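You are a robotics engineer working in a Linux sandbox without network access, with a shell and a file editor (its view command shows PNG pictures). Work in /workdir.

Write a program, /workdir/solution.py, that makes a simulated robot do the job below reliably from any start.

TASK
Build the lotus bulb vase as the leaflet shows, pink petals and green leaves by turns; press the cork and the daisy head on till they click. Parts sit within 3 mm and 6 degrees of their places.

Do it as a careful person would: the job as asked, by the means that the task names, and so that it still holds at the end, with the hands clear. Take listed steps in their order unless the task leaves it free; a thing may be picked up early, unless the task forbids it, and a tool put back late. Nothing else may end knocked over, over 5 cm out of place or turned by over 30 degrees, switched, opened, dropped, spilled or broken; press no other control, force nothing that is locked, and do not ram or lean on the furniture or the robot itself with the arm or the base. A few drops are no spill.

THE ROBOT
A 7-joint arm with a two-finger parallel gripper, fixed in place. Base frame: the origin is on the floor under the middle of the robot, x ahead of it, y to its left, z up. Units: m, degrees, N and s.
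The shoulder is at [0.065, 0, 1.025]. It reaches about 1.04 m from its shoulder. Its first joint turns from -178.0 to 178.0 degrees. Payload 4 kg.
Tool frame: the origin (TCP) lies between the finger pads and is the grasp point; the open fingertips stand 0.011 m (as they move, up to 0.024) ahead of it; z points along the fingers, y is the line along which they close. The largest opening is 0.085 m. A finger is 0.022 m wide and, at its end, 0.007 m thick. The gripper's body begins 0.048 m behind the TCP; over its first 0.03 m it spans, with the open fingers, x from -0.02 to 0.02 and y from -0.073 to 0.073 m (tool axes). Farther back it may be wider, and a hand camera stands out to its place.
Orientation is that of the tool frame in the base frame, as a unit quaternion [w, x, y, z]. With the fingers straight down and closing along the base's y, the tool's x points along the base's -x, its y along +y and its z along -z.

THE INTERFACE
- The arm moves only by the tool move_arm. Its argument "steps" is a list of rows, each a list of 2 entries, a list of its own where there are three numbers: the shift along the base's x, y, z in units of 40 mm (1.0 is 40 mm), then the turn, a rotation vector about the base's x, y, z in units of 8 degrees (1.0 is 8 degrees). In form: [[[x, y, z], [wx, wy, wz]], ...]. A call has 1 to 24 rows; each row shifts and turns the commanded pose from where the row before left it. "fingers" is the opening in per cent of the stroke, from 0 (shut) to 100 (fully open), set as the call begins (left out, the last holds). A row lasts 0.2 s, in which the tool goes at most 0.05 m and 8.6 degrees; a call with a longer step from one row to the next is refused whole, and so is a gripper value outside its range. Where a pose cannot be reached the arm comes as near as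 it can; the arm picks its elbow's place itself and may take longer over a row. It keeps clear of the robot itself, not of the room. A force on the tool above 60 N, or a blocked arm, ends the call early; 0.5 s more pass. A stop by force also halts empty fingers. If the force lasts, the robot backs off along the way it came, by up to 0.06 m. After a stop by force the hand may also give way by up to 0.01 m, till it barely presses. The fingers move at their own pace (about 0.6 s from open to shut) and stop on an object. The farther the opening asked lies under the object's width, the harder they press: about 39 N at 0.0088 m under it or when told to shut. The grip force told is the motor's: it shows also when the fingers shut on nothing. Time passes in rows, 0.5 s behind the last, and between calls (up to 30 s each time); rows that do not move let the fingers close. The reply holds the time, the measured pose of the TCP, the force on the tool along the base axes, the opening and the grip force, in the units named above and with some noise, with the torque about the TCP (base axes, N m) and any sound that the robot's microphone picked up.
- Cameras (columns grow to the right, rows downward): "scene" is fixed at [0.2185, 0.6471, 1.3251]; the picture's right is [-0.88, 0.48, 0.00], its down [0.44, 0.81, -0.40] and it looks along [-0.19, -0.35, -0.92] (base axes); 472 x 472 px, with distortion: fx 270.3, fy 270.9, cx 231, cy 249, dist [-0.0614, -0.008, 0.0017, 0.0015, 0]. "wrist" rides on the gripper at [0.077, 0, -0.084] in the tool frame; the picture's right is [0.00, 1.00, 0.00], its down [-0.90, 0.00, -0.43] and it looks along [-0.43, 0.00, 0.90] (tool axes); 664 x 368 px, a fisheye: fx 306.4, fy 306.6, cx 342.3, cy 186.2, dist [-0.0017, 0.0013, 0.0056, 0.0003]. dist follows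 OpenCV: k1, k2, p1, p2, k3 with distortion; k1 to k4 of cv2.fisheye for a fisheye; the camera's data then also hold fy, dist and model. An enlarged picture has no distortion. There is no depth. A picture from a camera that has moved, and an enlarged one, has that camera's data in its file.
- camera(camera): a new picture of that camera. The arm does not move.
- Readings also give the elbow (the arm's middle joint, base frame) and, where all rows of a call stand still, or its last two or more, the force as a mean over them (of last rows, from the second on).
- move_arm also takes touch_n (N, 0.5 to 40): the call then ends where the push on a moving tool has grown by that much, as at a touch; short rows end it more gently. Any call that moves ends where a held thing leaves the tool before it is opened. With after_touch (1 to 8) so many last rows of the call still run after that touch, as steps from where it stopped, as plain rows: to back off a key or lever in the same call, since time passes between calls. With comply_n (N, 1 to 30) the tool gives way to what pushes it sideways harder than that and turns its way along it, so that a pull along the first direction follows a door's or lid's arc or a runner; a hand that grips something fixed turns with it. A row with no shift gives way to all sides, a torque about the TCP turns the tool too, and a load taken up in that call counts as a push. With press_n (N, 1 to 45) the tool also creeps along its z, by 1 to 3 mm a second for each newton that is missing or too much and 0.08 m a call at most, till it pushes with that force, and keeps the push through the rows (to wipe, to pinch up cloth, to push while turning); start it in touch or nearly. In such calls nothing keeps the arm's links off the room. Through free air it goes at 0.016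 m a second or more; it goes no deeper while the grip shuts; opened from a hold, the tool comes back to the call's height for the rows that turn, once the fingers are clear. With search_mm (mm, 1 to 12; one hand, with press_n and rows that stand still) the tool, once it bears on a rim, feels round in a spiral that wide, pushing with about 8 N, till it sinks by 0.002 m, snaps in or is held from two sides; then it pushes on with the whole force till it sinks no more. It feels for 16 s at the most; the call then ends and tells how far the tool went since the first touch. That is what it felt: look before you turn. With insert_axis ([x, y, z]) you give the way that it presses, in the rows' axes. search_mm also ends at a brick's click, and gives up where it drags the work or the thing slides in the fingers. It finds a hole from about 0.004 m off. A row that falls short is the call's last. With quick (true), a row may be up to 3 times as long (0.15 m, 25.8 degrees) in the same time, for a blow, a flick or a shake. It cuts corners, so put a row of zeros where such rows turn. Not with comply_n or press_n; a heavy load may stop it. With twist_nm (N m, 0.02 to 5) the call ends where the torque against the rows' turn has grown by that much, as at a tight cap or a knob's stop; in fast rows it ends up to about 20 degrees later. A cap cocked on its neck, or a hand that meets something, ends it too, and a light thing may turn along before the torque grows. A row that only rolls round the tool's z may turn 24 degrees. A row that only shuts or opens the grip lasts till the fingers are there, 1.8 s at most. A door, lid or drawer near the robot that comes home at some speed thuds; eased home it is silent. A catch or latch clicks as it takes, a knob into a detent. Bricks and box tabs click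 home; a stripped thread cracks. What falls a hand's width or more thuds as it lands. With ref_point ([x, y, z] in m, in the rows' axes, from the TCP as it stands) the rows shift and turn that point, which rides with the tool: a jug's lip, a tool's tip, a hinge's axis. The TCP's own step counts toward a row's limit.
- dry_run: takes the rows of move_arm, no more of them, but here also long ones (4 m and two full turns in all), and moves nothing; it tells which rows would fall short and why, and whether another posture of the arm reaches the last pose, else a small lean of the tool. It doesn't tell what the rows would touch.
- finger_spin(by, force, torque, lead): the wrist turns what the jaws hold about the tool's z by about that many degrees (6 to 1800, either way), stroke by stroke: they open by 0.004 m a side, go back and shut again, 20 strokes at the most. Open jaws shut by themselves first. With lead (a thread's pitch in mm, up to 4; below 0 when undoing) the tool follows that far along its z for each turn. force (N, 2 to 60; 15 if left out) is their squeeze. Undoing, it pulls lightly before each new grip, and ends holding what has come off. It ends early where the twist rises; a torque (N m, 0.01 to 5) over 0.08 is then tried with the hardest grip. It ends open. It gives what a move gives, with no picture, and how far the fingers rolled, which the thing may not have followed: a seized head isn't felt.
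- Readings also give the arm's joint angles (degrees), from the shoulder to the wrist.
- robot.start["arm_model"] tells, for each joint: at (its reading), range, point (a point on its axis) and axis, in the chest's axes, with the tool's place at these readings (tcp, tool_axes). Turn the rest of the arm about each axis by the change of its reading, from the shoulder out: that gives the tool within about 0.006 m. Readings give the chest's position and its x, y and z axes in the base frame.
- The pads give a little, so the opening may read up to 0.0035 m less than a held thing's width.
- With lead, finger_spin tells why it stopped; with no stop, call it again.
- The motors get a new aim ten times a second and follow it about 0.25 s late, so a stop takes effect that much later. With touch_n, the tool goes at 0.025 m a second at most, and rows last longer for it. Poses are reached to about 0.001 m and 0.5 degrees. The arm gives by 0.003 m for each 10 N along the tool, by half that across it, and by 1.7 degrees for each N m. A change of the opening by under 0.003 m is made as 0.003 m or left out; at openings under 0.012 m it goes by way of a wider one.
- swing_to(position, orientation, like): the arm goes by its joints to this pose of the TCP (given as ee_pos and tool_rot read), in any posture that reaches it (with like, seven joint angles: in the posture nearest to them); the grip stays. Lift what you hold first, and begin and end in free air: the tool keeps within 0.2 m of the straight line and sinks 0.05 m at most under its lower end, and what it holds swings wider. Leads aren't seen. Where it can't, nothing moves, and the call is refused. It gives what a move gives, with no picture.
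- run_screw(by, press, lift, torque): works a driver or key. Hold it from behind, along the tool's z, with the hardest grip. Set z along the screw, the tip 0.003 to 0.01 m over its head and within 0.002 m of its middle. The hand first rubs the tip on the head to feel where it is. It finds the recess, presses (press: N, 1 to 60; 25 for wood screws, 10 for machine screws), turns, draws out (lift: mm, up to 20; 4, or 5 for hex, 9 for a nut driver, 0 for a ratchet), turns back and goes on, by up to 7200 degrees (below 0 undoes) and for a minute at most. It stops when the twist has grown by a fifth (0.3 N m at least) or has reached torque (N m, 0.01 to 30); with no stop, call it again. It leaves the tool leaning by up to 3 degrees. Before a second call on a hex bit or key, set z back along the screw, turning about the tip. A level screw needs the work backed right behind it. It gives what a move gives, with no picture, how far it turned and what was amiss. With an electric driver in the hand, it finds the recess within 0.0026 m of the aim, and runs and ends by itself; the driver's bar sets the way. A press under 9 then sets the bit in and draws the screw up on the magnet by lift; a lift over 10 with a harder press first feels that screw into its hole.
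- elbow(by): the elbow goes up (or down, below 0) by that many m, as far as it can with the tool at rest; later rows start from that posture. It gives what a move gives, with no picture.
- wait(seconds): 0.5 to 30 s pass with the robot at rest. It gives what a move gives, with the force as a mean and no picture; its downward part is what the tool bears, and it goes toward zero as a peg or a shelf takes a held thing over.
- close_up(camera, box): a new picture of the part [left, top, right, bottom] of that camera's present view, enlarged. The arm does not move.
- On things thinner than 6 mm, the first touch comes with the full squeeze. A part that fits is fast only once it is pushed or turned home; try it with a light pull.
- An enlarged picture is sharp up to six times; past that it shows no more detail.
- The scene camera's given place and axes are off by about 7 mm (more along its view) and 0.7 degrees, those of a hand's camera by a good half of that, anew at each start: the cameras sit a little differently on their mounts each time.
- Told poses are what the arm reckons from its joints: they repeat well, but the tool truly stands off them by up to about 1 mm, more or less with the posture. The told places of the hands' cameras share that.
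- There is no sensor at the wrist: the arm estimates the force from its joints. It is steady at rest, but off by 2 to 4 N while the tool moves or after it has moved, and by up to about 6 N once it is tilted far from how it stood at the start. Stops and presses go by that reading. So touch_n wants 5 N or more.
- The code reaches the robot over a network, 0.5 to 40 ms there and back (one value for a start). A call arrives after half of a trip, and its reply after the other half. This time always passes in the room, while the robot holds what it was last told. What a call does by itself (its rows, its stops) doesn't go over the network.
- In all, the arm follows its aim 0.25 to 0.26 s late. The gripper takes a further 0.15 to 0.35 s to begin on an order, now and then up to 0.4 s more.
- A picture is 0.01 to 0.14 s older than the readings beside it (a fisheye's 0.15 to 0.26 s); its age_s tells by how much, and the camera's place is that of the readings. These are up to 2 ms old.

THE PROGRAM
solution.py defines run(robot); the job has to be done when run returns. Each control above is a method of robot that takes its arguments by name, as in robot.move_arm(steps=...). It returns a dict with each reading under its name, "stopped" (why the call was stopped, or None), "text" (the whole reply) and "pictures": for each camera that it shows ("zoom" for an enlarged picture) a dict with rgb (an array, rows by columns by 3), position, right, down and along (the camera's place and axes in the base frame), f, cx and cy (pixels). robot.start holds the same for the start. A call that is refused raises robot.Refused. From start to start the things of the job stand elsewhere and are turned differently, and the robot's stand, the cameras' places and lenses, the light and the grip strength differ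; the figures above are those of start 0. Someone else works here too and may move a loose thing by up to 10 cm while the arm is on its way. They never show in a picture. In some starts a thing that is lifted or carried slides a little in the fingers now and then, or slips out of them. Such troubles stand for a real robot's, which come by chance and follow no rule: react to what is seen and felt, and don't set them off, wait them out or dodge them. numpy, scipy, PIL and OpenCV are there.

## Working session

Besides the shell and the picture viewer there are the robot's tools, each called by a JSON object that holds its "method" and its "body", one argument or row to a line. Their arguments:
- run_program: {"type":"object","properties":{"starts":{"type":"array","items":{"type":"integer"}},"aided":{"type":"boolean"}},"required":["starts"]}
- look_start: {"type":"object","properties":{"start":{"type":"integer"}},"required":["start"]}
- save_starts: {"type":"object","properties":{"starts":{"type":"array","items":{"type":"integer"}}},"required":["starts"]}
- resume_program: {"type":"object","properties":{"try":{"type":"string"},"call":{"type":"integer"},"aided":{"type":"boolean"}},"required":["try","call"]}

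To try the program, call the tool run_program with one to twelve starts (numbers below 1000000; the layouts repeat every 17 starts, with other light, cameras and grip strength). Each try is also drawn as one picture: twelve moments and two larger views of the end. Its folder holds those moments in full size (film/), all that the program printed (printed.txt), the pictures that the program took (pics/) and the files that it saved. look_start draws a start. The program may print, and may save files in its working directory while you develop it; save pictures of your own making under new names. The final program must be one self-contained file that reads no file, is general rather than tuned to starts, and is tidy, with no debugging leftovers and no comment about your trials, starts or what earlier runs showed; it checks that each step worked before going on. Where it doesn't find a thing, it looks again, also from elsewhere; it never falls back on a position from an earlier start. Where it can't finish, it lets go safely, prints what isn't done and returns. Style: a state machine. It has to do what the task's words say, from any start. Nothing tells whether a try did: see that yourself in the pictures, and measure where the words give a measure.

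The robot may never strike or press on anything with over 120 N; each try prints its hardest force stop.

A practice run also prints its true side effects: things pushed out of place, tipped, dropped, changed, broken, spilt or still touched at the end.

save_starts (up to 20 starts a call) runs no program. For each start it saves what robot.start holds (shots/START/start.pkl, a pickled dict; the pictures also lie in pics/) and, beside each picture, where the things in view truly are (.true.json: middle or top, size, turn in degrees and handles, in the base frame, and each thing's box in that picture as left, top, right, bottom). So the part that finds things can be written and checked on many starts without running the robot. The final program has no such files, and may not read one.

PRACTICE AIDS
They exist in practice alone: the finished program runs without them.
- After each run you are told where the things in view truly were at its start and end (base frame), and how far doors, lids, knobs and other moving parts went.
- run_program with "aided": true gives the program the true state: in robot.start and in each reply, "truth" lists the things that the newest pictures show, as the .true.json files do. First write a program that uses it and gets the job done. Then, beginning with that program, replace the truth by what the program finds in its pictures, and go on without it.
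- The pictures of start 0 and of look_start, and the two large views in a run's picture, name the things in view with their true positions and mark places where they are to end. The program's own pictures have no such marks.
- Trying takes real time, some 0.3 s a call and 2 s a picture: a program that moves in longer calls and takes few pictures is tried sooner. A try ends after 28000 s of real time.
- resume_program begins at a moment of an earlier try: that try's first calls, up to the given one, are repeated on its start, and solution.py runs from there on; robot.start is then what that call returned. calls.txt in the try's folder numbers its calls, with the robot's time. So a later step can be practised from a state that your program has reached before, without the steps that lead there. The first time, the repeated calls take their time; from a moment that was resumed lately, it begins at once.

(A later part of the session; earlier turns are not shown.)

{"method": "run_program", "body": {
  "starts": [89,90,91,92,93,94,95,96,97,98,99,100]
}}

```text
start 89: the program ran to its end; ended at 1251 s after 712 calls; force stops 0; side effects: none; picture: runs/057_start89/film.png
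truly, at the start (base frame, m): slotted lotus disc middle [0.42, 0.47, 0.774], turned -47.0 degrees; pink craft stick petal middle [0.156, 0.682, 0.812], turned 34.0 degrees; green craft stick leaf middle [0.211, 0.601, 0.801], turned 34.0 degrees; pink craft stick petal middle [0.25, 0.686, 0.812], turned 34.0 degrees; green craft stick leaf middle [0.183, 0.642, 0.801], turned 34.0 degrees; pink craft stick petal middle [0.24, 0.558, 0.812], turned 34.0 degrees; green craft stick leaf middle [0.221, 0.729, 0.801], turned 34.0 degrees; pink craft stick petal middle [0.306, 0.603, 0.812], turned 34.0 degrees; green craft stick leaf middle [0.277, 0.646, 0.801], turned 34.0 degrees; large pearl ring middle [0.479, 0.307, 0.779], turned -48.0 degrees; dabbed bulb middle [0.56, 0.374, 0.825], turned -48.0 degrees; small pearl ring middle [0.526, 0.255, 0.778], turned -48.0 degrees; flower stem middle [0.618, 0.332, 0.807], turned -48.0 degrees; cork middle [0.553, 0.141, 0.779], turned -14.0 degrees; daisy head middle [0.718, 0.334, 0.771], turned -32.0 degrees; trimmings board middle [0.556, 0.289, 0.77], turned -48.0 degrees
truly, at the end (base frame, m): slotted lotus disc middle [0.42, 0.47, 0.774], turned -47.0 degrees; pink craft stick petal middle [0.377, 0.516, 0.807], turned 43.0 degrees; green craft stick leaf middle [0.362, 0.473, 0.797], turned -92.0 degrees; pink craft stick petal middle [0.463, 0.424, 0.807], turned 43.0 degrees; green craft stick leaf middle [0.417, 0.412, 0.797], turned 178.0 degrees; pink craft stick petal middle [0.374, 0.427, 0.807], turned 133.0 degrees; green craft stick leaf middle [0.422, 0.528, 0.797], turned -2.0 degrees; pink craft stick petal middle [0.466, 0.513, 0.807], turned -47.0 degrees; green craft stick leaf middle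 [0.478, 0.468, 0.797], turned 88.0 degrees; dabbed bulb middle [0.42, 0.471, 0.833], turned -39.0 degrees; small pearl ring middle [0.42, 0.471, 0.857], turned -36.0 degrees; flower stem middle [0.421, 0.471, 0.921], turned -25.0 degrees; cork middle [0.42, 0.471, 0.889], turned 23.0 degrees; daisy head middle [0.422, 0.471, 0.963], turned -6.0 degrees; trimmings board middle [0.556, 0.289, 0.77], turned -48.0 degrees
192 Setback: the hand did not get where it should (stopped in row 11: the held thing left the tool; the commanded pose is now the measured one)
216 Setback: there is no way to move the petal
394 Setback: the hand did not get where it should (stopped in row 12: the held thing left the tool; the commanded pose is now the measured one)
429 Setback: there is no way to move the leaf
508 Setback: the leaf does not sit as it should
The vase is built.
calls 712 shots 147 cpu 157

start 90: the program ran to its end; ended at 932 s after 570 calls; force stops 0; side effects: none; picture: runs/057_start90/film.png
truly, at the start (base frame, m): slotted lotus disc middle [0.506, 0.338, 0.774], turned -49.0 degrees; pink craft stick petal middle [0.206, 0.471, 0.812], turned 51.0 degrees; green craft stick leaf middle [0.282, 0.41, 0.801], turned 51.0 degrees; pink craft stick petal middle [0.295, 0.502, 0.812], turned 51.0 degrees; green craft stick leaf middle [0.243, 0.441, 0.801], turned 51.0 degrees; pink craft stick petal middle [0.323, 0.377, 0.812], turned 51.0 degrees; green craft stick leaf middle [0.255, 0.535, 0.801], turned 51.0 degrees; pink craft stick petal middle [0.373, 0.44, 0.812], turned 51.0 degrees; green craft stick leaf middle [0.332, 0.472, 0.801], turned 51.0 degrees; large pearl ring middle [0.524, 0.121, 0.779], turned -46.0 degrees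; dabbed bulb middle [0.602, 0.191, 0.825], turned -46.0 degrees; small pearl ring middle [0.572, 0.071, 0.778], turned -46.0 degrees; flower stem middle [0.662, 0.151, 0.807], turned -46.0 degrees; cork middle [0.584, -0.013, 0.779], turned -67.0 degrees; daisy head middle [0.65, 0.049, 0.779], turned -46.0 degrees; petal board middle [0.288, 0.457, 0.769], turned -39.0 degrees
truly, at the end (base frame, m): slotted lotus disc middle [0.506, 0.338, 0.774], turned -49.0 degrees; pink craft stick petal middle [0.553, 0.38, 0.807], turned -49.0 degrees; green craft stick leaf middle [0.447, 0.343, 0.797], turned 86.0 degrees; pink craft stick petal middle [0.465, 0.386, 0.807], turned 41.0 degrees; green craft stick leaf middle [0.51, 0.397, 0.797], turned 176.0 degrees; pink craft stick petal middle [0.547, 0.291, 0.807], turned 41.0 degrees; green craft stick leaf middle [0.564, 0.334, 0.797], turned 86.0 degrees; pink craft stick petal middle [0.458, 0.297, 0.807], turned -49.0 degrees; green craft stick leaf middle [0.501, 0.28, 0.797], turned -4.0 degrees; dabbed bulb middle [0.505, 0.338, 0.833], turned -41.0 degrees; small pearl ring middle [0.505, 0.338, 0.857], turned -47.0 degrees; flower stem middle [0.506, 0.339, 0.921], turned -10.0 degrees; cork middle [0.505, 0.338, 0.889], turned -25.0 degrees; daisy head middle [0.506, 0.339, 0.963], turned -3.0 degrees; lotus leaflet middle [0.622, 0.532, 0.893], turned -41.0 degrees; petal board middle [0.288, 0.456, 0.769], turned -39.0 degrees
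The vase is built.
calls 570 shots 111 cpu 98

start 91: the program ran to its end; ended at 3159 s after 1641 calls; force stops 0; side effects: none; picture: runs/057_start91/film.png
truly, at the start (base frame, m): slotted lotus disc middle [0.461, 0.296, 0.774], turned -49.0 degrees; pink craft stick petal middle [0.193, 0.478, 0.812], turned 55.0 degrees; green craft stick leaf middle [0.274, 0.422, 0.801], turned 55.0 degrees; pink craft stick petal middle [0.28, 0.515, 0.812], turned 55.0 degrees; green craft stick leaf middle [0.232, 0.451, 0.801], turned 55.0 degrees; pink craft stick petal middle [0.316, 0.393, 0.812], turned 55.0 degrees; green craft stick leaf middle [0.237, 0.545, 0.801], turned 55.0 degrees; pink craft stick petal middle [0.362, 0.458, 0.812], turned 55.0 degrees; green craft stick leaf middle [0.319, 0.488, 0.801], turned 55.0 degrees; large pearl ring middle [0.527, 0.141, 0.779], turned -46.0 degrees; dabbed bulb middle [0.607, 0.21, 0.825], turned -46.0 degrees; small pearl ring middle [0.575, 0.09, 0.778], turned -46.0 degrees; flower stem middle [0.666, 0.17, 0.807], turned -46.0 degrees; cork middle [0.761, 0.136, 0.779], turned 72.0 degrees; daisy head middle [0.73, 0.198, 0.775], turned -53.0 degrees; trimmings board middle [0.604, 0.125, 0.77], turned -46.0 degrees
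truly, at the end (base frame, m): slotted lotus disc middle [0.477, 0.276, 0.774], turned -63.0 degrees; pink craft stick petal middle [0.421, 0.248, 0.807], turned -63.0 degrees; green craft stick leaf middle [0.533, 0.259, 0.798], turned -107.0 degrees; pink craft stick petal middle [0.507, 0.221, 0.808], turned 28.0 degrees; green craft stick leaf middle [0.422, 0.295, 0.797], turned 72.0 degrees; pink craft stick petal middle [0.448, 0.332, 0.807], turned 27.0 degrees; green craft stick leaf middle [0.457, 0.221, 0.798], turned -20.0 degrees; pink craft stick petal middle [0.535, 0.302, 0.808], turned -66.0 degrees; green craft stick leaf middle [0.495, 0.332, 0.797], turned 162.0 degrees; large pearl ring middle [0.477, 0.277, 0.784], turned -41.0 degrees; dabbed bulb middle [0.544, 0.347, 0.792], turned -54.0 degrees; small pearl ring middle [0.576, 0.285, 0.768], turned -157.0 degrees; flower stem middle [0.519, 0.415, 0.767], turned -116.0 degrees; cork middle [0.504, 0.309, 0.804], turned -49.0 degrees; daisy head middle [0.265, 0.482, 0.789], turned -84.0 degrees; petal board middle [0.276, 0.469, 0.769], turned -35.0 degrees
truly, parts that move: tweezers arm turns from 0 (shut) to 4 (open) degrees: -0 at the start, -0 to -0 on the way, -0 at the end; turntable plate turns from 0 (shut) to 360 (open) degrees: -0 at the start, -0 to -0 on the way, -0 at the end
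85 Setback: the hand did not get where it should (stopped in row 7: the held thing left the tool; the commanded pose is now the measured one)
126 Setback: there is no way to move the bulb
209 Setback: the bulb does not go in
525 Setback: the leaf does not go in
668 Setback: there is no way to move the daisy
670 Setback: the hand did not get where it should (stopped in row 10: the held thing left the tool; the commanded pose is now the measured one)
683 Setback: there is no way to move the daisy
731 Setback: the stem is not where it was
745 Setback: the stem has come out
953 Setback: the stem does not show in the fingers
959 Setback: the stem does not show in the fingers
965 Setback: the stem does not show in the fingers
980 Setback: the stem is not where it was
1026 Setback: the cork is not where it was
1039 Setback: the cork is not where it was
1052 Setback: the cork is not where it was
1089 Setback: the cork is not where it was
1103 Setback: the cork is not where it was
1116 Setback: the cork is not where it was
1122 Setback: the hand did not get where it should (stopped in row 15: the held thing left the tool; the commanded pose is now the measured one)
1166 Setback: the cork is not where it was
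1178 Setback: the cork is not where it was
1190 Setback: the cork is not where it was
1233 Setback: the cork is not where it was
1430 Setback: the stem is nowhere to be seen
1638 Setback: the stem is nowhere to be seen
Not done: stem, daisy.
calls 1641 shots 417 cpu 637

start 92: the program ran to its end; ended at 1067 s after 627 calls; force stops 0; side effects: none; picture: runs/057_start92/film.png
truly, at the start (base frame, m): slotted lotus disc middle [0.592, 0.353, 0.774], turned -142.0 degrees; pink craft stick petal middle [0.307, 0.535, 0.812], turned 48.0 degrees; green craft stick leaf middle [0.379, 0.469, 0.801], turned 48.0 degrees; pink craft stick petal middle [0.397, 0.561, 0.812], turned 48.0 degrees; green craft stick leaf middle [0.342, 0.503, 0.801], turned 48.0 degrees; pink craft stick petal middle [0.418, 0.434, 0.812], turned 48.0 degrees; green craft stick leaf middle [0.359, 0.596, 0.801], turned 48.0 degrees; pink craft stick petal middle [0.471, 0.494, 0.812], turned 48.0 degrees; green craft stick leaf middle [0.433, 0.529, 0.801], turned 48.0 degrees; large pearl ring middle [0.636, 0.163, 0.779], turned -45.0 degrees; dabbed bulb middle [0.83, 0.325, 0.786], turned -49.0 degrees; small pearl ring middle [0.686, 0.113, 0.778], turned -45.0 degrees; flower stem middle [0.774, 0.195, 0.807], turned -45.0 degrees; cork middle [0.703, -0.022, 0.779], turned -143.0 degrees; daisy head middle [0.576, 0.113, 0.779], turned 94.0 degrees; trimmings board middle [0.714, 0.149, 0.77], turned -45.0 degrees
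truly, at the end (base frame, m): slotted lotus disc middle [0.591, 0.353, 0.774], turned -142.0 degrees; pink craft stick petal middle [0.641, 0.391, 0.807], turned -52.0 degrees; green craft stick leaf middle [0.534, 0.36, 0.797], turned 83.0 degrees; pink craft stick petal middle [0.63, 0.303, 0.807], turned 38.0 degrees; green craft stick leaf middle [0.599, 0.41, 0.797], turned 173.0 degrees; pink craft stick petal middle [0.553, 0.402, 0.807], turned 38.0 degrees; green craft stick leaf middle [0.649, 0.345, 0.797], turned -97.0 degrees; pink craft stick petal middle [0.542, 0.314, 0.807], turned 128.0 degrees; green craft stick leaf middle [0.584, 0.295, 0.797], turned -7.0 degrees; large pearl ring middle [0.591, 0.353, 0.784], turned -45.0 degrees; dabbed bulb middle [0.591, 0.352, 0.833], turned 93.0 degrees; small pearl ring middle [0.591, 0.352, 0.858], turned 56.0 degrees; flower stem middle [0.592, 0.353, 0.921], turned 5.0 degrees; cork middle [0.591, 0.352, 0.889], turned 60.0 degrees; daisy head middle [0.593, 0.354, 0.963], turned 115.0 degrees; petal board middle [0.388, 0.516, 0.769], turned -42.0 degrees
74 Setback: there is no way to move the bulb
501 Setback: the leaf does not sit as it should
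The vase is built.
calls 627 shots 126 cpu 138

start 93: the program ran to its end; ended at 868 s after 525 calls; force stops 0; side effects: none; picture: runs/057_start93/film.png
truly, at the start (base frame, m): slotted lotus disc middle [0.431, 0.393, 0.774], turned -44.0 degrees; pink craft stick petal middle [0.197, 0.572, 0.812], turned 43.0 degrees; green craft stick leaf middle [0.263, 0.499, 0.801], turned 43.0 degrees; pink craft stick petal middle [0.289, 0.589, 0.812], turned 43.0 degrees; green craft stick leaf middle [0.229, 0.536, 0.801], turned 43.0 degrees; pink craft stick petal middle [0.298, 0.461, 0.812], turned 43.0 degrees; green craft stick leaf middle [0.254, 0.627, 0.801], turned 43.0 degrees; pink craft stick petal middle [0.357, 0.515, 0.812], turned 43.0 degrees; green craft stick leaf middle [0.322, 0.554, 0.801], turned 43.0 degrees; large pearl ring middle [0.489, 0.228, 0.779], turned -45.0 degrees; dabbed bulb middle [0.74, 0.368, 0.787], turned -18.0 degrees; small pearl ring middle [0.539, 0.179, 0.778], turned -45.0 degrees; flower stem middle [0.628, 0.26, 0.807], turned -45.0 degrees; cork middle [0.719, 0.179, 0.772], turned -6.0 degrees; daisy head middle [0.437, 0.168, 0.779], turned 61.0 degrees; petal board middle [0.276, 0.545, 0.769], turned -47.0 degrees
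truly, at the end (base frame, m): slotted lotus disc middle [0.431, 0.393, 0.774], turned -44.0 degrees; pink craft stick petal middle [0.388, 0.347, 0.807], turned -44.0 degrees; green craft stick leaf middle [0.373, 0.392, 0.797], turned 91.0 degrees; pink craft stick petal middle [0.475, 0.438, 0.807], turned 136.0 degrees; green craft stick leaf middle [0.489, 0.394, 0.797], turned 91.0 degrees; pink craft stick petal middle [0.386, 0.436, 0.807], turned 46.0 degrees; green craft stick leaf middle [0.43, 0.451, 0.797], turned 1.0 degrees; pink craft stick petal middle [0.476, 0.349, 0.807], turned 46.0 degrees; green craft stick leaf middle [0.432, 0.334, 0.797], turned 1.0 degrees; large pearl ring middle [0.431, 0.393, 0.784], turned -21.0 degrees; dabbed bulb middle [0.43, 0.393, 0.833], turned 43.0 degrees; small pearl ring middle [0.431, 0.393, 0.857], turned -83.0 degrees; flower stem middle [0.43, 0.393, 0.921], turned -26.0 degrees; cork middle [0.43, 0.393, 0.889], turned 159.0 degrees; daisy head middle [0.43, 0.393, 0.963], turned 76.0 degrees; petal board middle [0.276, 0.545, 0.769], turned -47.0 degrees
truly, parts that move: tweezers arm turns from 0 (shut) to 4 (open) degrees: -0 at the start, -0 to -0 on the way, -0 at the end
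The vase is built.
calls 525 shots 112 cpu 105

start 94: the program ran to its end; ended at 1151 s after 679 calls; force stops 0; side effects: none; picture: runs/057_start94/film.png
truly, at the start (base frame, m): slotted lotus disc middle [0.369, 0.339, 0.774], turned -40.0 degrees; pink craft stick petal middle [0.069, 0.515, 0.812], turned 52.0 degrees; green craft stick leaf middle [0.146, 0.455, 0.801], turned 52.0 degrees; pink craft stick petal middle [0.157, 0.547, 0.812], turned 52.0 degrees; green craft stick leaf middle [0.106, 0.486, 0.801], turned 52.0 degrees; pink craft stick petal middle [0.187, 0.423, 0.812], turned 52.0 degrees; green craft stick leaf middle [0.116, 0.579, 0.801], turned 52.0 degrees; pink craft stick petal middle [0.236, 0.486, 0.812], turned 52.0 degrees; green craft stick leaf middle [0.195, 0.518, 0.801], turned 52.0 degrees; large pearl ring middle [0.417, 0.161, 0.779], turned -45.0 degrees; dabbed bulb middle [0.495, 0.232, 0.825], turned -45.0 degrees; small pearl ring middle [0.467, 0.111, 0.778], turned -45.0 degrees; flower stem middle [0.555, 0.192, 0.807], turned -45.0 degrees; cork middle [0.508, 0.01, 0.779], turned -39.0 degrees; daisy head middle [0.545, 0.09, 0.779], turned -45.0 degrees; petal board middle [0.151, 0.502, 0.769], turned -38.0 degrees
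truly, at the end (base frame, m): slotted lotus disc middle [0.368, 0.338, 0.774], turned -39.0 degrees; pink craft stick petal middle [0.328, 0.29, 0.807], turned 141.0 degrees; green craft stick leaf middle [0.363, 0.397, 0.797], turned 6.0 degrees; pink craft stick petal middle [0.417, 0.298, 0.807], turned -129.0 degrees; green craft stick leaf middle [0.426, 0.344, 0.797], turned -84.0 degrees; pink craft stick petal middle [0.409, 0.387, 0.807], turned -39.0 degrees; green craft stick leaf middle [0.31, 0.332, 0.797], turned -84.0 degrees; pink craft stick petal middle [0.32, 0.378, 0.807], turned 51.0 degrees; green craft stick leaf middle [0.374, 0.28, 0.797], turned -174.0 degrees; large pearl ring middle [0.368, 0.338, 0.784], turned 28.0 degrees; dabbed bulb middle [0.368, 0.338, 0.833], turned -13.0 degrees; small pearl ring middle [0.368, 0.338, 0.857], turned 38.0 degrees; flower stem middle [0.368, 0.339, 0.921], turned -26.0 degrees; cork middle [0.368, 0.338, 0.889], turned 6.0 degrees; daisy head middle [0.368, 0.339, 0.963], turned -13.0 degrees; lotus leaflet middle [0.476, 0.617, 0.893], turned -41.0 degrees
366 Setback: the petal does not go in
The vase is built.
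calls 679 shots 112 cpu 111

start 95: the program ran to its end; ended at 903 s after 524 calls; force stops 0; side effects: none; picture: runs/057_start95/film.png
truly, at the start (base frame, m): slotted lotus disc middle [0.413, 0.372, 0.774], turned -132.0 degrees; pink craft stick petal middle [0.131, 0.561, 0.812], turned 53.0 degrees; green craft stick leaf middle [0.209, 0.502, 0.801], turned 53.0 degrees; pink craft stick petal middle [0.219, 0.594, 0.812], turned 53.0 degrees; green craft stick leaf middle [0.169, 0.532, 0.801], turned 53.0 degrees; pink craft stick petal middle [0.25, 0.47, 0.812], turned 53.0 degrees; green craft stick leaf middle [0.178, 0.626, 0.801], turned 53.0 degrees; pink craft stick petal middle [0.299, 0.534, 0.812], turned 53.0 degrees; green craft stick leaf middle [0.257, 0.565, 0.801], turned 53.0 degrees; large pearl ring middle [0.46, 0.198, 0.779], turned -45.0 degrees; dabbed bulb middle [0.537, 0.269, 0.825], turned -45.0 degrees; small pearl ring middle [0.509, 0.149, 0.778], turned -45.0 degrees; flower stem middle [0.597, 0.23, 0.807], turned -45.0 degrees; cork middle [0.648, 0.284, 0.772], turned 153.0 degrees; daisy head middle [0.53, 0.026, 0.779], turned 57.0 degrees; petal board middle [0.213, 0.549, 0.769], turned -37.0 degrees
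truly, at the end (base frame, m): slotted lotus disc middle [0.413, 0.372, 0.774], turned -132.0 degrees; pink craft stick petal middle [0.371, 0.325, 0.807], turned -42.0 degrees; green craft stick leaf middle [0.355, 0.369, 0.797], turned 93.0 degrees; pink craft stick petal middle [0.455, 0.418, 0.807], turned 138.0 degrees; green craft stick leaf middle [0.41, 0.43, 0.797], turned 3.0 degrees; pink craft stick petal middle [0.459, 0.329, 0.807], turned 48.0 degrees; green craft stick leaf middle [0.416, 0.313, 0.797], turned -177.0 degrees; pink craft stick petal middle [0.366, 0.414, 0.807], turned 48.0 degrees; green craft stick leaf middle [0.471, 0.375, 0.797], turned 93.0 degrees; dabbed bulb middle [0.413, 0.372, 0.833], turned -20.0 degrees; small pearl ring middle [0.413, 0.372, 0.857], turned -23.0 degrees; flower stem middle [0.413, 0.372, 0.921], turned -19.0 degrees; cork middle [0.413, 0.372, 0.889], turned -139.0 degrees; daisy head middle [0.413, 0.372, 0.963], turned 93.0 degrees; trimmings board middle [0.537, 0.184, 0.77], turned -45.0 degrees; lotus leaflet middle [0.573, 0.61, 0.893], turned -46.0 degrees
The vase is built.
calls 524 shots 112 cpu 112

start 96: the program ran to its end; ended at 848 s after 513 calls; force stops 0; side effects: none; picture: runs/057_start96/film.png
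truly, at the start (base frame, m): slotted lotus disc middle [0.491, 0.338, 0.774], turned -47.0 degrees; pink craft stick petal middle [0.219, 0.482, 0.812], turned 44.0 degrees; green craft stick leaf middle [0.288, 0.412, 0.801], turned 44.0 degrees; pink craft stick petal middle [0.311, 0.502, 0.812], turned 44.0 degrees; green craft stick leaf middle [0.253, 0.448, 0.801], turned 44.0 degrees; pink craft stick petal middle [0.324, 0.374, 0.812], turned 44.0 degrees; green craft stick leaf middle [0.275, 0.539, 0.801], turned 44.0 degrees; pink craft stick petal middle [0.381, 0.43, 0.812], turned 44.0 degrees; green craft stick leaf middle [0.345, 0.467, 0.801], turned 44.0 degrees; large pearl ring middle [0.523, 0.121, 0.779], turned -45.0 degrees; dabbed bulb middle [0.602, 0.191, 0.825], turned -45.0 degrees; small pearl ring middle [0.572, 0.071, 0.778], turned -45.0 degrees; cork middle [0.673, 0.051, 0.779], turned -107.0 degrees; daisy head middle [0.701, 0.203, 0.771], turned -134.0 degrees; petal board middle [0.299, 0.457, 0.769], turned -46.0 degrees
truly, at the end (base frame, m): slotted lotus disc middle [0.491, 0.338, 0.774], turned -47.0 degrees; pink craft stick petal middle [0.537, 0.381, 0.807], turned -47.0 degrees; green craft stick leaf middle [0.433, 0.34, 0.797], turned -92.0 degrees; pink craft stick petal middle [0.534, 0.292, 0.807], turned -137.0 degrees; green craft stick leaf middle [0.549, 0.336, 0.797], turned 88.0 degrees; pink craft stick petal middle [0.448, 0.384, 0.807], turned 43.0 degrees; green craft stick leaf middle [0.493, 0.396, 0.797], turned -2.0 degrees; pink craft stick petal middle [0.445, 0.295, 0.807], turned -47.0 degrees; green craft stick leaf middle [0.489, 0.28, 0.797], turned 178.0 degrees; dabbed bulb middle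 [0.491, 0.338, 0.833], turned -31.0 degrees; small pearl ring middle [0.491, 0.338, 0.857], turned -57.0 degrees; flower stem middle [0.491, 0.338, 0.921], turned -35.0 degrees; cork middle [0.491, 0.338, 0.889], turned -125.0 degrees; daisy head middle [0.49, 0.337, 0.963], turned -122.0 degrees; petal board middle [0.3, 0.458, 0.769], turned -46.0 degrees; lotus leaflet middle [0.617, 0.547, 0.893], turned -53.0 degrees
The vase is built.
calls 513 shots 109 cpu 101

start 97: the program ran to its end; ended at 836 s after 499 calls; force stops 0; side effects: none; picture: runs/057_start97/film.png
truly, at the start (base frame, m): slotted lotus disc middle [0.467, 0.298, 0.774], turned 137.0 degrees; pink craft stick petal middle [0.182, 0.47, 0.812], turned 46.0 degrees; green craft stick leaf middle [0.252, 0.401, 0.801], turned 46.0 degrees; pink craft stick petal middle [0.273, 0.492, 0.812], turned 46.0 degrees; green craft stick leaf middle [0.216, 0.436, 0.801], turned 46.0 degrees; pink craft stick petal middle [0.289, 0.365, 0.812], turned 46.0 degrees; green craft stick leaf middle [0.236, 0.528, 0.801], turned 46.0 degrees; pink craft stick petal middle [0.345, 0.422, 0.812], turned 46.0 degrees; green craft stick leaf middle [0.308, 0.459, 0.801], turned 46.0 degrees; large pearl ring middle [0.524, 0.105, 0.779], turned -42.0 degrees; dabbed bulb middle [0.598, 0.179, 0.825], turned -42.0 degrees; small pearl ring middle [0.576, 0.058, 0.778], turned -42.0 degrees; flower stem middle [0.66, 0.143, 0.807], turned -42.0 degrees; cork middle [0.669, 0.203, 0.779], turned 31.0 degrees; daisy head middle [0.423, 0.103, 0.771], turned -7.0 degrees; trimmings board middle [0.603, 0.095, 0.77], turned -42.0 degrees
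truly, at the end (base frame, m): slotted lotus disc middle [0.467, 0.298, 0.774], turned 137.0 degrees; pink craft stick petal middle [0.424, 0.252, 0.807], turned 137.0 degrees; green craft stick leaf middle [0.409, 0.296, 0.797], turned -88.0 degrees; pink craft stick petal middle [0.511, 0.344, 0.807], turned -43.0 degrees; green craft stick leaf middle [0.526, 0.3, 0.797], turned -88.0 degrees; pink craft stick petal middle [0.514, 0.255, 0.807], turned -133.0 degrees; green craft stick leaf middle [0.47, 0.24, 0.797], turned -178.0 degrees; pink craft stick petal middle [0.422, 0.341, 0.807], turned 47.0 degrees; green craft stick leaf middle [0.465, 0.356, 0.797], turned 2.0 degrees; large pearl ring middle [0.467, 0.298, 0.784], turned -37.0 degrees; dabbed bulb middle [0.468, 0.298, 0.833], turned -26.0 degrees; small pearl ring middle [0.468, 0.298, 0.857], turned -54.0 degrees; flower stem middle [0.468, 0.298, 0.921], turned -11.0 degrees; cork middle [0.468, 0.298, 0.889], turned 20.0 degrees; daisy head middle [0.468, 0.298, 0.963], turned 47.0 degrees; lotus leaflet middle [0.575, 0.581, 0.893], turned -43.0 degrees
truly, parts that move: tweezers arm turns from 0 (shut) to 4 (open) degrees: -0 at the start, -0 to -0 on the way, -0 at the end; turntable plate turns from 0 (shut) to 360 (open) degrees: -0 at the start, -0 to -0 on the way, -0 at the end
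The vase is built.
calls 499 shots 109 cpu 100

start 98: the program ran to its end; ended at 1024 s after 603 calls; force stops 0; side effects: none; picture: runs/057_start98/film.png
truly, at the start (base frame, m): slotted lotus disc middle [0.462, 0.424, 0.774], turned -53.0 degrees; pink craft stick petal middle [0.202, 0.586, 0.812], turned 48.0 degrees; green craft stick leaf middle [0.274, 0.52, 0.801], turned 48.0 degrees; pink craft stick petal middle [0.293, 0.611, 0.812], turned 48.0 degrees; green craft stick leaf middle [0.237, 0.554, 0.801], turned 48.0 degrees; pink craft stick petal middle [0.313, 0.485, 0.812], turned 48.0 degrees; green craft stick leaf middle [0.254, 0.646, 0.801], turned 48.0 degrees; pink craft stick petal middle [0.367, 0.544, 0.812], turned 48.0 degrees; green craft stick leaf middle [0.328, 0.579, 0.801], turned 48.0 degrees; large pearl ring middle [0.53, 0.269, 0.779], turned -45.0 degrees; dabbed bulb middle [0.784, 0.419, 0.786], turned -65.0 degrees; small pearl ring middle [0.58, 0.219, 0.778], turned -45.0 degrees; flower stem middle [0.668, 0.301, 0.807], turned -45.0 degrees; cork middle [0.771, 0.233, 0.772], turned -125.0 degrees; daisy head middle [0.498, 0.182, 0.779], turned -120.0 degrees; trimmings board middle [0.608, 0.255, 0.77], turned -45.0 degrees
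truly, at the end (base frame, m): slotted lotus disc middle [0.462, 0.425, 0.774], turned -53.0 degrees; pink craft stick petal middle [0.512, 0.462, 0.807], turned -53.0 degrees; green craft stick leaf middle [0.404, 0.433, 0.797], turned 82.0 degrees; pink craft stick petal middle [0.411, 0.387, 0.807], turned -53.0 degrees; green craft stick leaf middle [0.47, 0.482, 0.797], turned -8.0 degrees; pink craft stick petal middle [0.499, 0.374, 0.807], turned 37.0 degrees; green craft stick leaf middle [0.519, 0.416, 0.797], turned 82.0 degrees; pink craft stick petal middle [0.424, 0.475, 0.807], turned 37.0 degrees; green craft stick leaf middle [0.453, 0.367, 0.797], turned -8.0 degrees; large pearl ring middle [0.462, 0.424, 0.784], turned -45.0 degrees; dabbed bulb middle [0.461, 0.424, 0.833], turned -20.0 degrees; small pearl ring middle [0.461, 0.424, 0.857], turned -8.0 degrees; flower stem middle [0.461, 0.424, 0.921], turned -24.0 degrees; cork middle [0.461, 0.424, 0.889], turned 30.0 degrees; daisy head middle [0.461, 0.424, 0.963], turned -83.0 degrees; petal board middle [0.283, 0.566, 0.769], turned -42.0 degrees
truly, parts that move: tweezers arm turns from 0 (shut) to 4 (open) degrees: -0 at the start, -0 to -0 on the way, -0 at the end
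The vase is built.
calls 603 shots 111 cpu 103

start 99: the program ran to its end; ended at 873 s after 517 calls; force stops 0; side effects: none; picture: runs/057_start99/film.png
truly, at the start (base frame, m): slotted lotus disc middle [0.392, 0.357, 0.774], turned -38.0 degrees; pink craft stick petal middle [0.143, 0.573, 0.812], turned 46.0 degrees; green craft stick leaf middle [0.213, 0.505, 0.801], turned 46.0 degrees; pink craft stick petal middle [0.235, 0.595, 0.812], turned 46.0 degrees; green craft stick leaf middle [0.177, 0.54, 0.801], turned 46.0 degrees; pink craft stick petal middle [0.25, 0.468, 0.812], turned 46.0 degrees; green craft stick leaf middle [0.197, 0.632, 0.801], turned 46.0 degrees; pink craft stick petal middle [0.306, 0.526, 0.812], turned 46.0 degrees; green craft stick leaf middle [0.269, 0.562, 0.801], turned 46.0 degrees; large pearl ring middle [0.453, 0.2, 0.779], turned -45.0 degrees; dabbed bulb middle [0.682, 0.366, 0.786], turned -53.0 degrees; small pearl ring middle [0.502, 0.15, 0.778], turned -45.0 degrees; flower stem middle [0.591, 0.231, 0.807], turned -45.0 degrees; cork middle [0.38, 0.168, 0.779], turned -129.0 degrees; daisy head middle [0.488, 0.032, 0.771], turned 159.0 degrees; trimmings board middle [0.531, 0.186, 0.77], turned -45.0 degrees
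truly, at the end (base frame, m): slotted lotus disc middle [0.392, 0.357, 0.774], turned -38.0 degrees; pink craft stick petal middle [0.352, 0.308, 0.807], turned -38.0 degrees; green craft stick leaf middle [0.385, 0.415, 0.797], turned 7.0 degrees; pink craft stick petal middle [0.343, 0.397, 0.807], turned 52.0 degrees; green craft stick leaf middle [0.45, 0.364, 0.797], turned 97.0 degrees; pink craft stick petal middle [0.431, 0.406, 0.807], turned 142.0 degrees; green craft stick leaf middle [0.334, 0.351, 0.797], turned 97.0 degrees; pink craft stick petal middle [0.441, 0.318, 0.807], turned 52.0 degrees; green craft stick leaf middle [0.399, 0.299, 0.797], turned -173.0 degrees; large pearl ring middle [0.392, 0.357, 0.784], turned 29.0 degrees; dabbed bulb middle [0.391, 0.358, 0.833], turned 20.0 degrees; small pearl ring middle [0.391, 0.358, 0.857], turned -78.0 degrees; flower stem middle [0.392, 0.358, 0.921], turned -30.0 degrees; cork middle [0.391, 0.358, 0.889], turned -106.0 degrees; daisy head middle [0.393, 0.358, 0.963], turned -165.0 degrees; lotus leaflet middle [0.545, 0.6, 0.893], turned -46.0 degrees
The vase is built.
calls 517 shots 112 cpu 107

start 100: the program ran to its end; ended at 933 s after 550 calls; force stops 0; side effects: none; picture: runs/057_start100/film.png
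truly, at the start (base frame, m): slotted lotus disc middle [0.559, 0.383, 0.774], turned -38.0 degrees; pink craft stick petal middle [0.285, 0.574, 0.812], turned 44.0 degrees; green craft stick leaf middle [0.353, 0.504, 0.801], turned 44.0 degrees; pink craft stick petal middle [0.377, 0.594, 0.812], turned 44.0 degrees; green craft stick leaf middle [0.318, 0.54, 0.801], turned 44.0 degrees; pink craft stick petal middle [0.389, 0.466, 0.812], turned 44.0 degrees; green craft stick leaf middle [0.341, 0.631, 0.801], turned 44.0 degrees; pink craft stick petal middle [0.446, 0.522, 0.812], turned 44.0 degrees; green craft stick leaf middle [0.41, 0.559, 0.801], turned 44.0 degrees; large pearl ring middle [0.631, 0.22, 0.779], turned -43.0 degrees; dabbed bulb middle [0.706, 0.294, 0.825], turned -43.0 degrees; small pearl ring middle [0.682, 0.173, 0.778], turned -43.0 degrees; flower stem middle [0.767, 0.258, 0.807], turned -43.0 degrees; cork middle [0.638, 0.102, 0.779], turned -124.0 degrees; daisy head middle [0.761, 0.155, 0.779], turned -43.0 degrees; petal board middle [0.364, 0.549, 0.769], turned -46.0 degrees
truly, at the end (base frame, m): slotted lotus disc middle [0.559, 0.383, 0.774], turned -38.0 degrees; pink craft stick petal middle [0.598, 0.432, 0.807], turned 142.0 degrees; green craft stick leaf middle [0.501, 0.376, 0.797], turned 97.0 degrees; pink craft stick petal middle [0.608, 0.344, 0.807], turned 52.0 degrees; green craft stick leaf middle [0.552, 0.441, 0.797], turned 7.0 degrees; pink craft stick petal middle [0.51, 0.422, 0.807], turned 52.0 degrees; green craft stick leaf middle [0.617, 0.389, 0.797], turned -83.0 degrees; pink craft stick petal middle [0.519, 0.334, 0.807], turned 142.0 degrees; green craft stick leaf middle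 [0.565, 0.325, 0.797], turned 7.0 degrees; large pearl ring middle [0.559, 0.383, 0.784], turned -92.0 degrees; dabbed bulb middle [0.559, 0.383, 0.833], turned 40.0 degrees; small pearl ring middle [0.559, 0.383, 0.857], turned -111.0 degrees; flower stem middle [0.559, 0.383, 0.921], turned -21.0 degrees; cork middle [0.559, 0.383, 0.889], turned -93.0 degrees; daisy head middle [0.558, 0.383, 0.963], turned -26.0 degrees; petal board middle [0.365, 0.549, 0.769], turned -46.0 degrees
453 Setback: the leaf does not sit as it should
The vase is built.
calls 550 shots 113 cpu 99
```

```bash
cd /workdir; grep -n "" runs/057_start91/log.txt | awk -F: '/CHOOSE stem #6|APPROACH daisy/{f=1} f' | grep -v "       at\|{} z" | cut -c1-235 | head -120
```

```text
649:CHOOSE stem #668 cpu 142
650:APPROACH daisy #668 cpu 142
651:RECOVER daisy #668 cpu 148 there is no way to move the daisy
652:DRAG daisy #668 cpu 148
653:     #669 3 {'fingers': 0.0} z983.9 F [-2.5, -1.4, 1.9] w0.0 40.5 |  | 
655:RECOVER daisy #670 cpu 152 the hand did not get where it should (stopped in row 10: the held thing left the tool; the commanded pose is now the measured one)
656:STAND_BACK daisy #670 cpu 152
657:LOCATE daisy #673 cpu 152
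658:   study daisy True 0.78/0.47 [729.6 198.3 774.3] axis az 45 tilt 27.6 x tilt 112.1 sunk 0.5 from [730. 198. 774.] shots [123, 124, 125] cpu 171
659:CHOOSE daisy #683 cpu 171
660:APPROACH daisy #683 cpu 171
661:RECOVER daisy #683 cpu 176 there is no way to move the daisy
662:DRAG daisy #683 cpu 176
663:     #684 3 {'fingers': 0.0} z925.9 F [-0.3, -2.0, 1.1] w0.0 40.2 |  | 
664:     #687 15 {'touch_n': 5} z811.0 F [0.6, 0.1, 2.2] w0.0 40.0 | stopped in row 14: the force on the tool changed by as much as was asked | 
665:     #689 9 {'touch_n': 12} z809.1 F [-2.7, -2.2, 0.8] w0.0 39.8 |  | 
666:STAND_BACK daisy #690 cpu 179
667:LOCATE daisy #693 cpu 179
668:   study daisy True 0.89/0.41 [728.1 194.3 770.6] axis az -29 tilt 0.3 x tilt 90.1 sunk 8.2 from [711. 216. 775.] shots [126, 127, 128] cpu 197
669:   study daisy True 0.87/0.51 [728.2 194.3 770.8] axis az -91 tilt 0.8 x tilt 89.5 sunk 0.1 from [728. 194. 771.] shots [129, 130, 131] cpu 216
670:CHOOSE daisy #713 cpu 216
671:APPROACH daisy #713 cpu 216
672:   plan w17 cost 0.00 lean 1->0 roll 23->34 final ('stem', 0) [ 0.  0. 36.] pitch 0 open 31 cpu 216
673:   confirm daisy True 0.94/0.78 [728.2 194.7 770.9] tilt 0.0 moved [0.  0.3 0. ] shot 132
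674:GRASP daisy #717 cpu 217
675:     #719 5 {'touch_n': 7} z799.0 F [0.1, 1.0, 1.3] w30.8 0.0 |  | 
676:     #720 3 {'touch_n': 7} z795.4 F [-0.2, 0.4, 1.7] w30.8 0.1 |  | 
677:     #721 3 {'fingers': 9.411764705882353} z796.6 F [-0.3, 1.0, 1.0] w16.8 36.8 |  | 
678:CARRY daisy #722 cpu 217
679:   measure daisy 0.69/0.72 [ 0.62  0.22 -0.03] mm [ 0.3 -0.3  0.1] deg shot 134
680:   measure bulb 0.16/0.21 [ 0.67 -2.98 -0.02] mm [ 0.  -0.1  0. ] deg shot 136
681:   measure cork 0.13/0.21 [ 0.08  0.02 -0.01] mm [-0.  0.  0.] deg shot 137
682:   measure stem 0.15/0.22 [ 0.12 -0.23 -0.3 ] mm [  4.3   0.2 120. ] deg shot 138
683:RECOVER daisy #731 cpu 222 the stem is not where it was
684:   short 21.82
685:FIND_DISC daisy #731 cpu 222
686:BACK_OUT daisy #735 cpu 222
687:   plan w17 cost 0.00 lean -1->1 roll -4->-4 final ('stem', 0) [-0.1 -0.  36.8] pitch 0 open 17 cpu 223
688:CARRY daisy #736 cpu 223
689:   measure daisy 0.72/0.72 [-0.13  0.03 -0.04] mm [0.  0.2 0.1] deg shot 142
690:   measure bulb 0.00/0.00 [0. 0. 0.] mm [ 0. -0.  0.] deg shot 144
691:   measure cork 0.00/0.00 [0. 0. 0.] mm [ 0. -0. -0.] deg shot 145
692:   measure stem 0.00/0.00 [ 0. -0. -0.] mm [ 0. -0.  0.] deg shot 146
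693:RECOVER daisy #745 cpu 226 the stem has come out
694:BACK_OUT daisy #745 cpu 226
695:   plan w17 cost 0.00 lean -1->27 roll -4->-4 final ('table', None) [-0.1 -0.1 36.8] pitch 0 open 17 cpu 233
696:CARRY daisy #746 cpu 233
697:   measure daisy 0.76/0.75 [-0.03 -0.   -0.06] mm [-0.1  0.1 -0. ] deg shot 148
698:SET_DOWN daisy #751 cpu 234
699:     #752 24 {'touch_n': 5} z820.9 F [-0.9, 0.3, -0.6] w16.8 37.4 |  | 
700:     #753 4 {'touch_n': 5} z815.7 F [-0.6, -0.9, -0.1] w16.8 37.8 | stopped in row 4: the force on the tool changed by as much as was asked | 
701:RELEASE daisy #753 cpu 234
702:   short -0.15
703:CHOOSE daisy #756 cpu 234
704:LOCATE stem #756 cpu 234
705:   study stem False 0.27/0.18 [536.4 273.6 776.5] axis az -116 tilt 165.9 x tilt 104.1 sunk 21.5 from [481. 420. 921.] shots [149, 150, 151] cpu 245
706:   study stem False 0.26/0.08 [407.  295.2 775.2] axis az 125 tilt 13.5 x tilt 103.4 sunk 22.9 from [392. 284. 766.] shots [153, 154, 155] cpu 254
707:   study stem False 0.56/0.24 [579.5 254.9 789.7] axis az -15 tilt 99.9 x tilt 170.1 sunk -0.1 from [578. 252. 787.] shots [160, 161, 162] cpu 266
708:   study stem False 0.28/0.11 [538.2 284.1 781.4] axis az -81 tilt 76.8 x tilt 166.8 sunk -10.8 from [474. 345. 808.] shots [168, 169, 170] cpu 283
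709:   study stem False 0.63/0.16 [937.6 237.2 755.8] axis az 29 tilt 107.6 x tilt 162.3 sunk 17.7 from [932. 229. 767.] shots [183, 184, 185] cpu 297
710:   study stem True 0.54/0.38 [579.5 254.7 790.3] axis az -15 tilt 101.6 x tilt 168.4 sunk 0.1 from [573. 268. 767.] shots [189, 190, 191] cpu 311
711:   study stem False 0.53/0.28 [579.3 254.8 790.5] axis az -15 tilt 101.7 x tilt 168.3 sunk 0.0 from [580. 255. 790.] shots [192, 193, 194] cpu 320
712:CHOOSE stem #902 cpu 320
713:APPROACH stem #902 cpu 320
714:   plan w13 cost 2.85 lean 12->7 roll -34->-102 final ('table', None) [-21.3   0.   42. ] pitch 90 open 27 cpu 333
715:   confirm stem True 0.48/0.60 [579.8 254.6 790.3] tilt 101.8 moved [ 0.3 -0.1  0. ] shot 195
716:GRASP stem #907 cpu 334
717:     #909 5 {'touch_n': 7} z812.8 F [0.7, -0.1, 1.9] w27.6 0.2 |  | 
718:     #910 2 {'touch_n': 7} z810.2 F [-0.5, -0.5, 1.1] w27.6 0.1 |  | 
719:     #911 3 {'fingers': 4.705882352941177} z810.4 F [-0.8, -0.4, 1.3] w12.8 42.5 |  | 
720:CARRY stem #912 cpu 334
721:   measure stem 0.60/0.67 [-1.39  0.68 -0.32] mm [0.8 1.8 0.1] deg shot 197
722:SET_DOWN stem #918 cpu 336
723:     #919 11 {'touch_n': 5} z796.4 F [0.0, -0.8, 4.6] w12.8 43.1 |  | 
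724:RELEASE stem #919 cpu 336
725:   short -0.09
726:APPROACH stem #922 cpu 336
727:   plan w13 cost 1.33 lean 53->30 roll 141->-88 final ('cork', 0) [15.8  0.  57.4] pitch 30 open 27 cpu 338
728:   confirm stem True 0.62/0.67 [596.   14.8 774.5] tilt 83.0 moved [ 1.  -6.2  0. ] shot 198
729:   plan w13 cost 1.33 lean 53->30 roll -140->110 final ('cork', 0) [15.8  0.  57.4] pitch 30 open 27 cpu 340
730:   confirm stem True 0.68/0.63 [596.8  17.6 775. ] tilt 95.0 moved [0.8 2.9 0.5] shot 199
731:   plan w13 cost 1.33 lean 65->30 roll 146->-119 final ('cork', 0) [15.8  0.  57.4] pitch 30 open 27 cpu 342
732:   confirm stem True 0.57/0.65 [596.3  18.2 775. ] tilt 95.0 moved [-0.5  0.6 -0. ] shot 200
733:GRASP stem #942 cpu 343
734:     #944 5 {'touch_n': 7} z790.4 F [-2.6, -1.3, -0.2] w27.6 0.4 |  | 
735:     #945 3 {'touch_n': 7} z789.0 F [-1.5, -0.1, -1.3] w27.6 0.3 |  | 
736:     #946 3 {'fingers': 4.705882352941177} z788.8 F [-1.6, 0.2, -1.5] w8.8 19.6 |  | 
737:CARRY stem #947 cpu 343
738:   measure stem 0.12/0.13 [12.15  0.04 -5.8 ] mm [  0.3 -12.7  -0.7] deg shot 202
739:RECOVER stem #953 cpu 346 the stem does not show in the fingers
740:   short 32.02
741:BACK_OUT stem #953 cpu 346
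742:   plan w13 cost 0.00 lean -1->30 roll -101->-101 final ('cork', 0) [-15.5   0.   57.8] pitch 30 open 13 cpu 348
743:CARRY stem #954 cpu 348
744:   measure stem 0.00/0.00 [ 0. -0.  0.] mm [ 0. -0. -0.] deg shot 204
745:RECOVER stem #959 cpu 350 the stem does not show in the fingers
746:   short 31.98
747:BACK_OUT stem #959 cpu 350
748:   plan w13 cost 0.00 lean -1->30 roll -89->-89 final ('cork', 0) [-15.5   0.   57.8] pitch 30 open 13 cpu 351
749:CARRY stem #960 cpu 351
750:   measure stem 0.12/0.15 [ 8.18 -0.13  6.63] mm [  0.1 -14.5  -0.6] deg shot 206
751:RECOVER stem #965 cpu 353 the stem does not show in the fingers
752:   short 31.89
753:BACK_OUT stem #965 cpu 353
754:   plan w13 cost 0.00 lean -1->53 roll -141->-141 final ('table', None) [-15.5   0.   57.8] pitch 30 open 13 cpu 364
755:CARRY stem #966 cpu 364
756:   measure stem 0.08/0.08 [0.56 0.04 0.25] mm [ 0.4 -0.2 -1. ] deg shot 208
757:SET_DOWN stem #972 cpu 366
758:     #973 10 {'touch_n': 5} z791.8 F [-0.1, -1.4, 1.0] w8.0 20.4 |  | 
759:RELEASE stem #973 cpu 366
760:   short -0.22
761:APPROACH stem #976 cpu 366
762:   plan w13 cost 1.33 lean 53->30 roll -141->-78 final ('cork', 0) [15.8  0.  57.4] pitch 30 open 27 cpu 368
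763:   confirm stem False 0.33/0.19 [594.8  20.6 774.5] tilt 83.0 moved [0. 0. 0.] shot 209
764:RECOVER stem #980 cpu 369 the stem is not where it was
765:STAND_BACK stem #980 cpu 369
766:LOCATE stem #983 cpu 369
767:   study stem True 0.84/0.51 [586.7  70.4 775.2] axis az -78 tilt 95.9 x tilt 174.1 sunk 0.2 from [595.  21. 774.] shots [210, 211, 212] cpu 376
768:   study stem True 0.82/0.46 [586.7  70.3 775.2] axis az -78 tilt 96.0 x tilt 174.0 sunk 0.3 from [587.  70. 775.] shots [213, 214, 215] cpu 384
769:CHOOSE stem #1004 cpu 384
```

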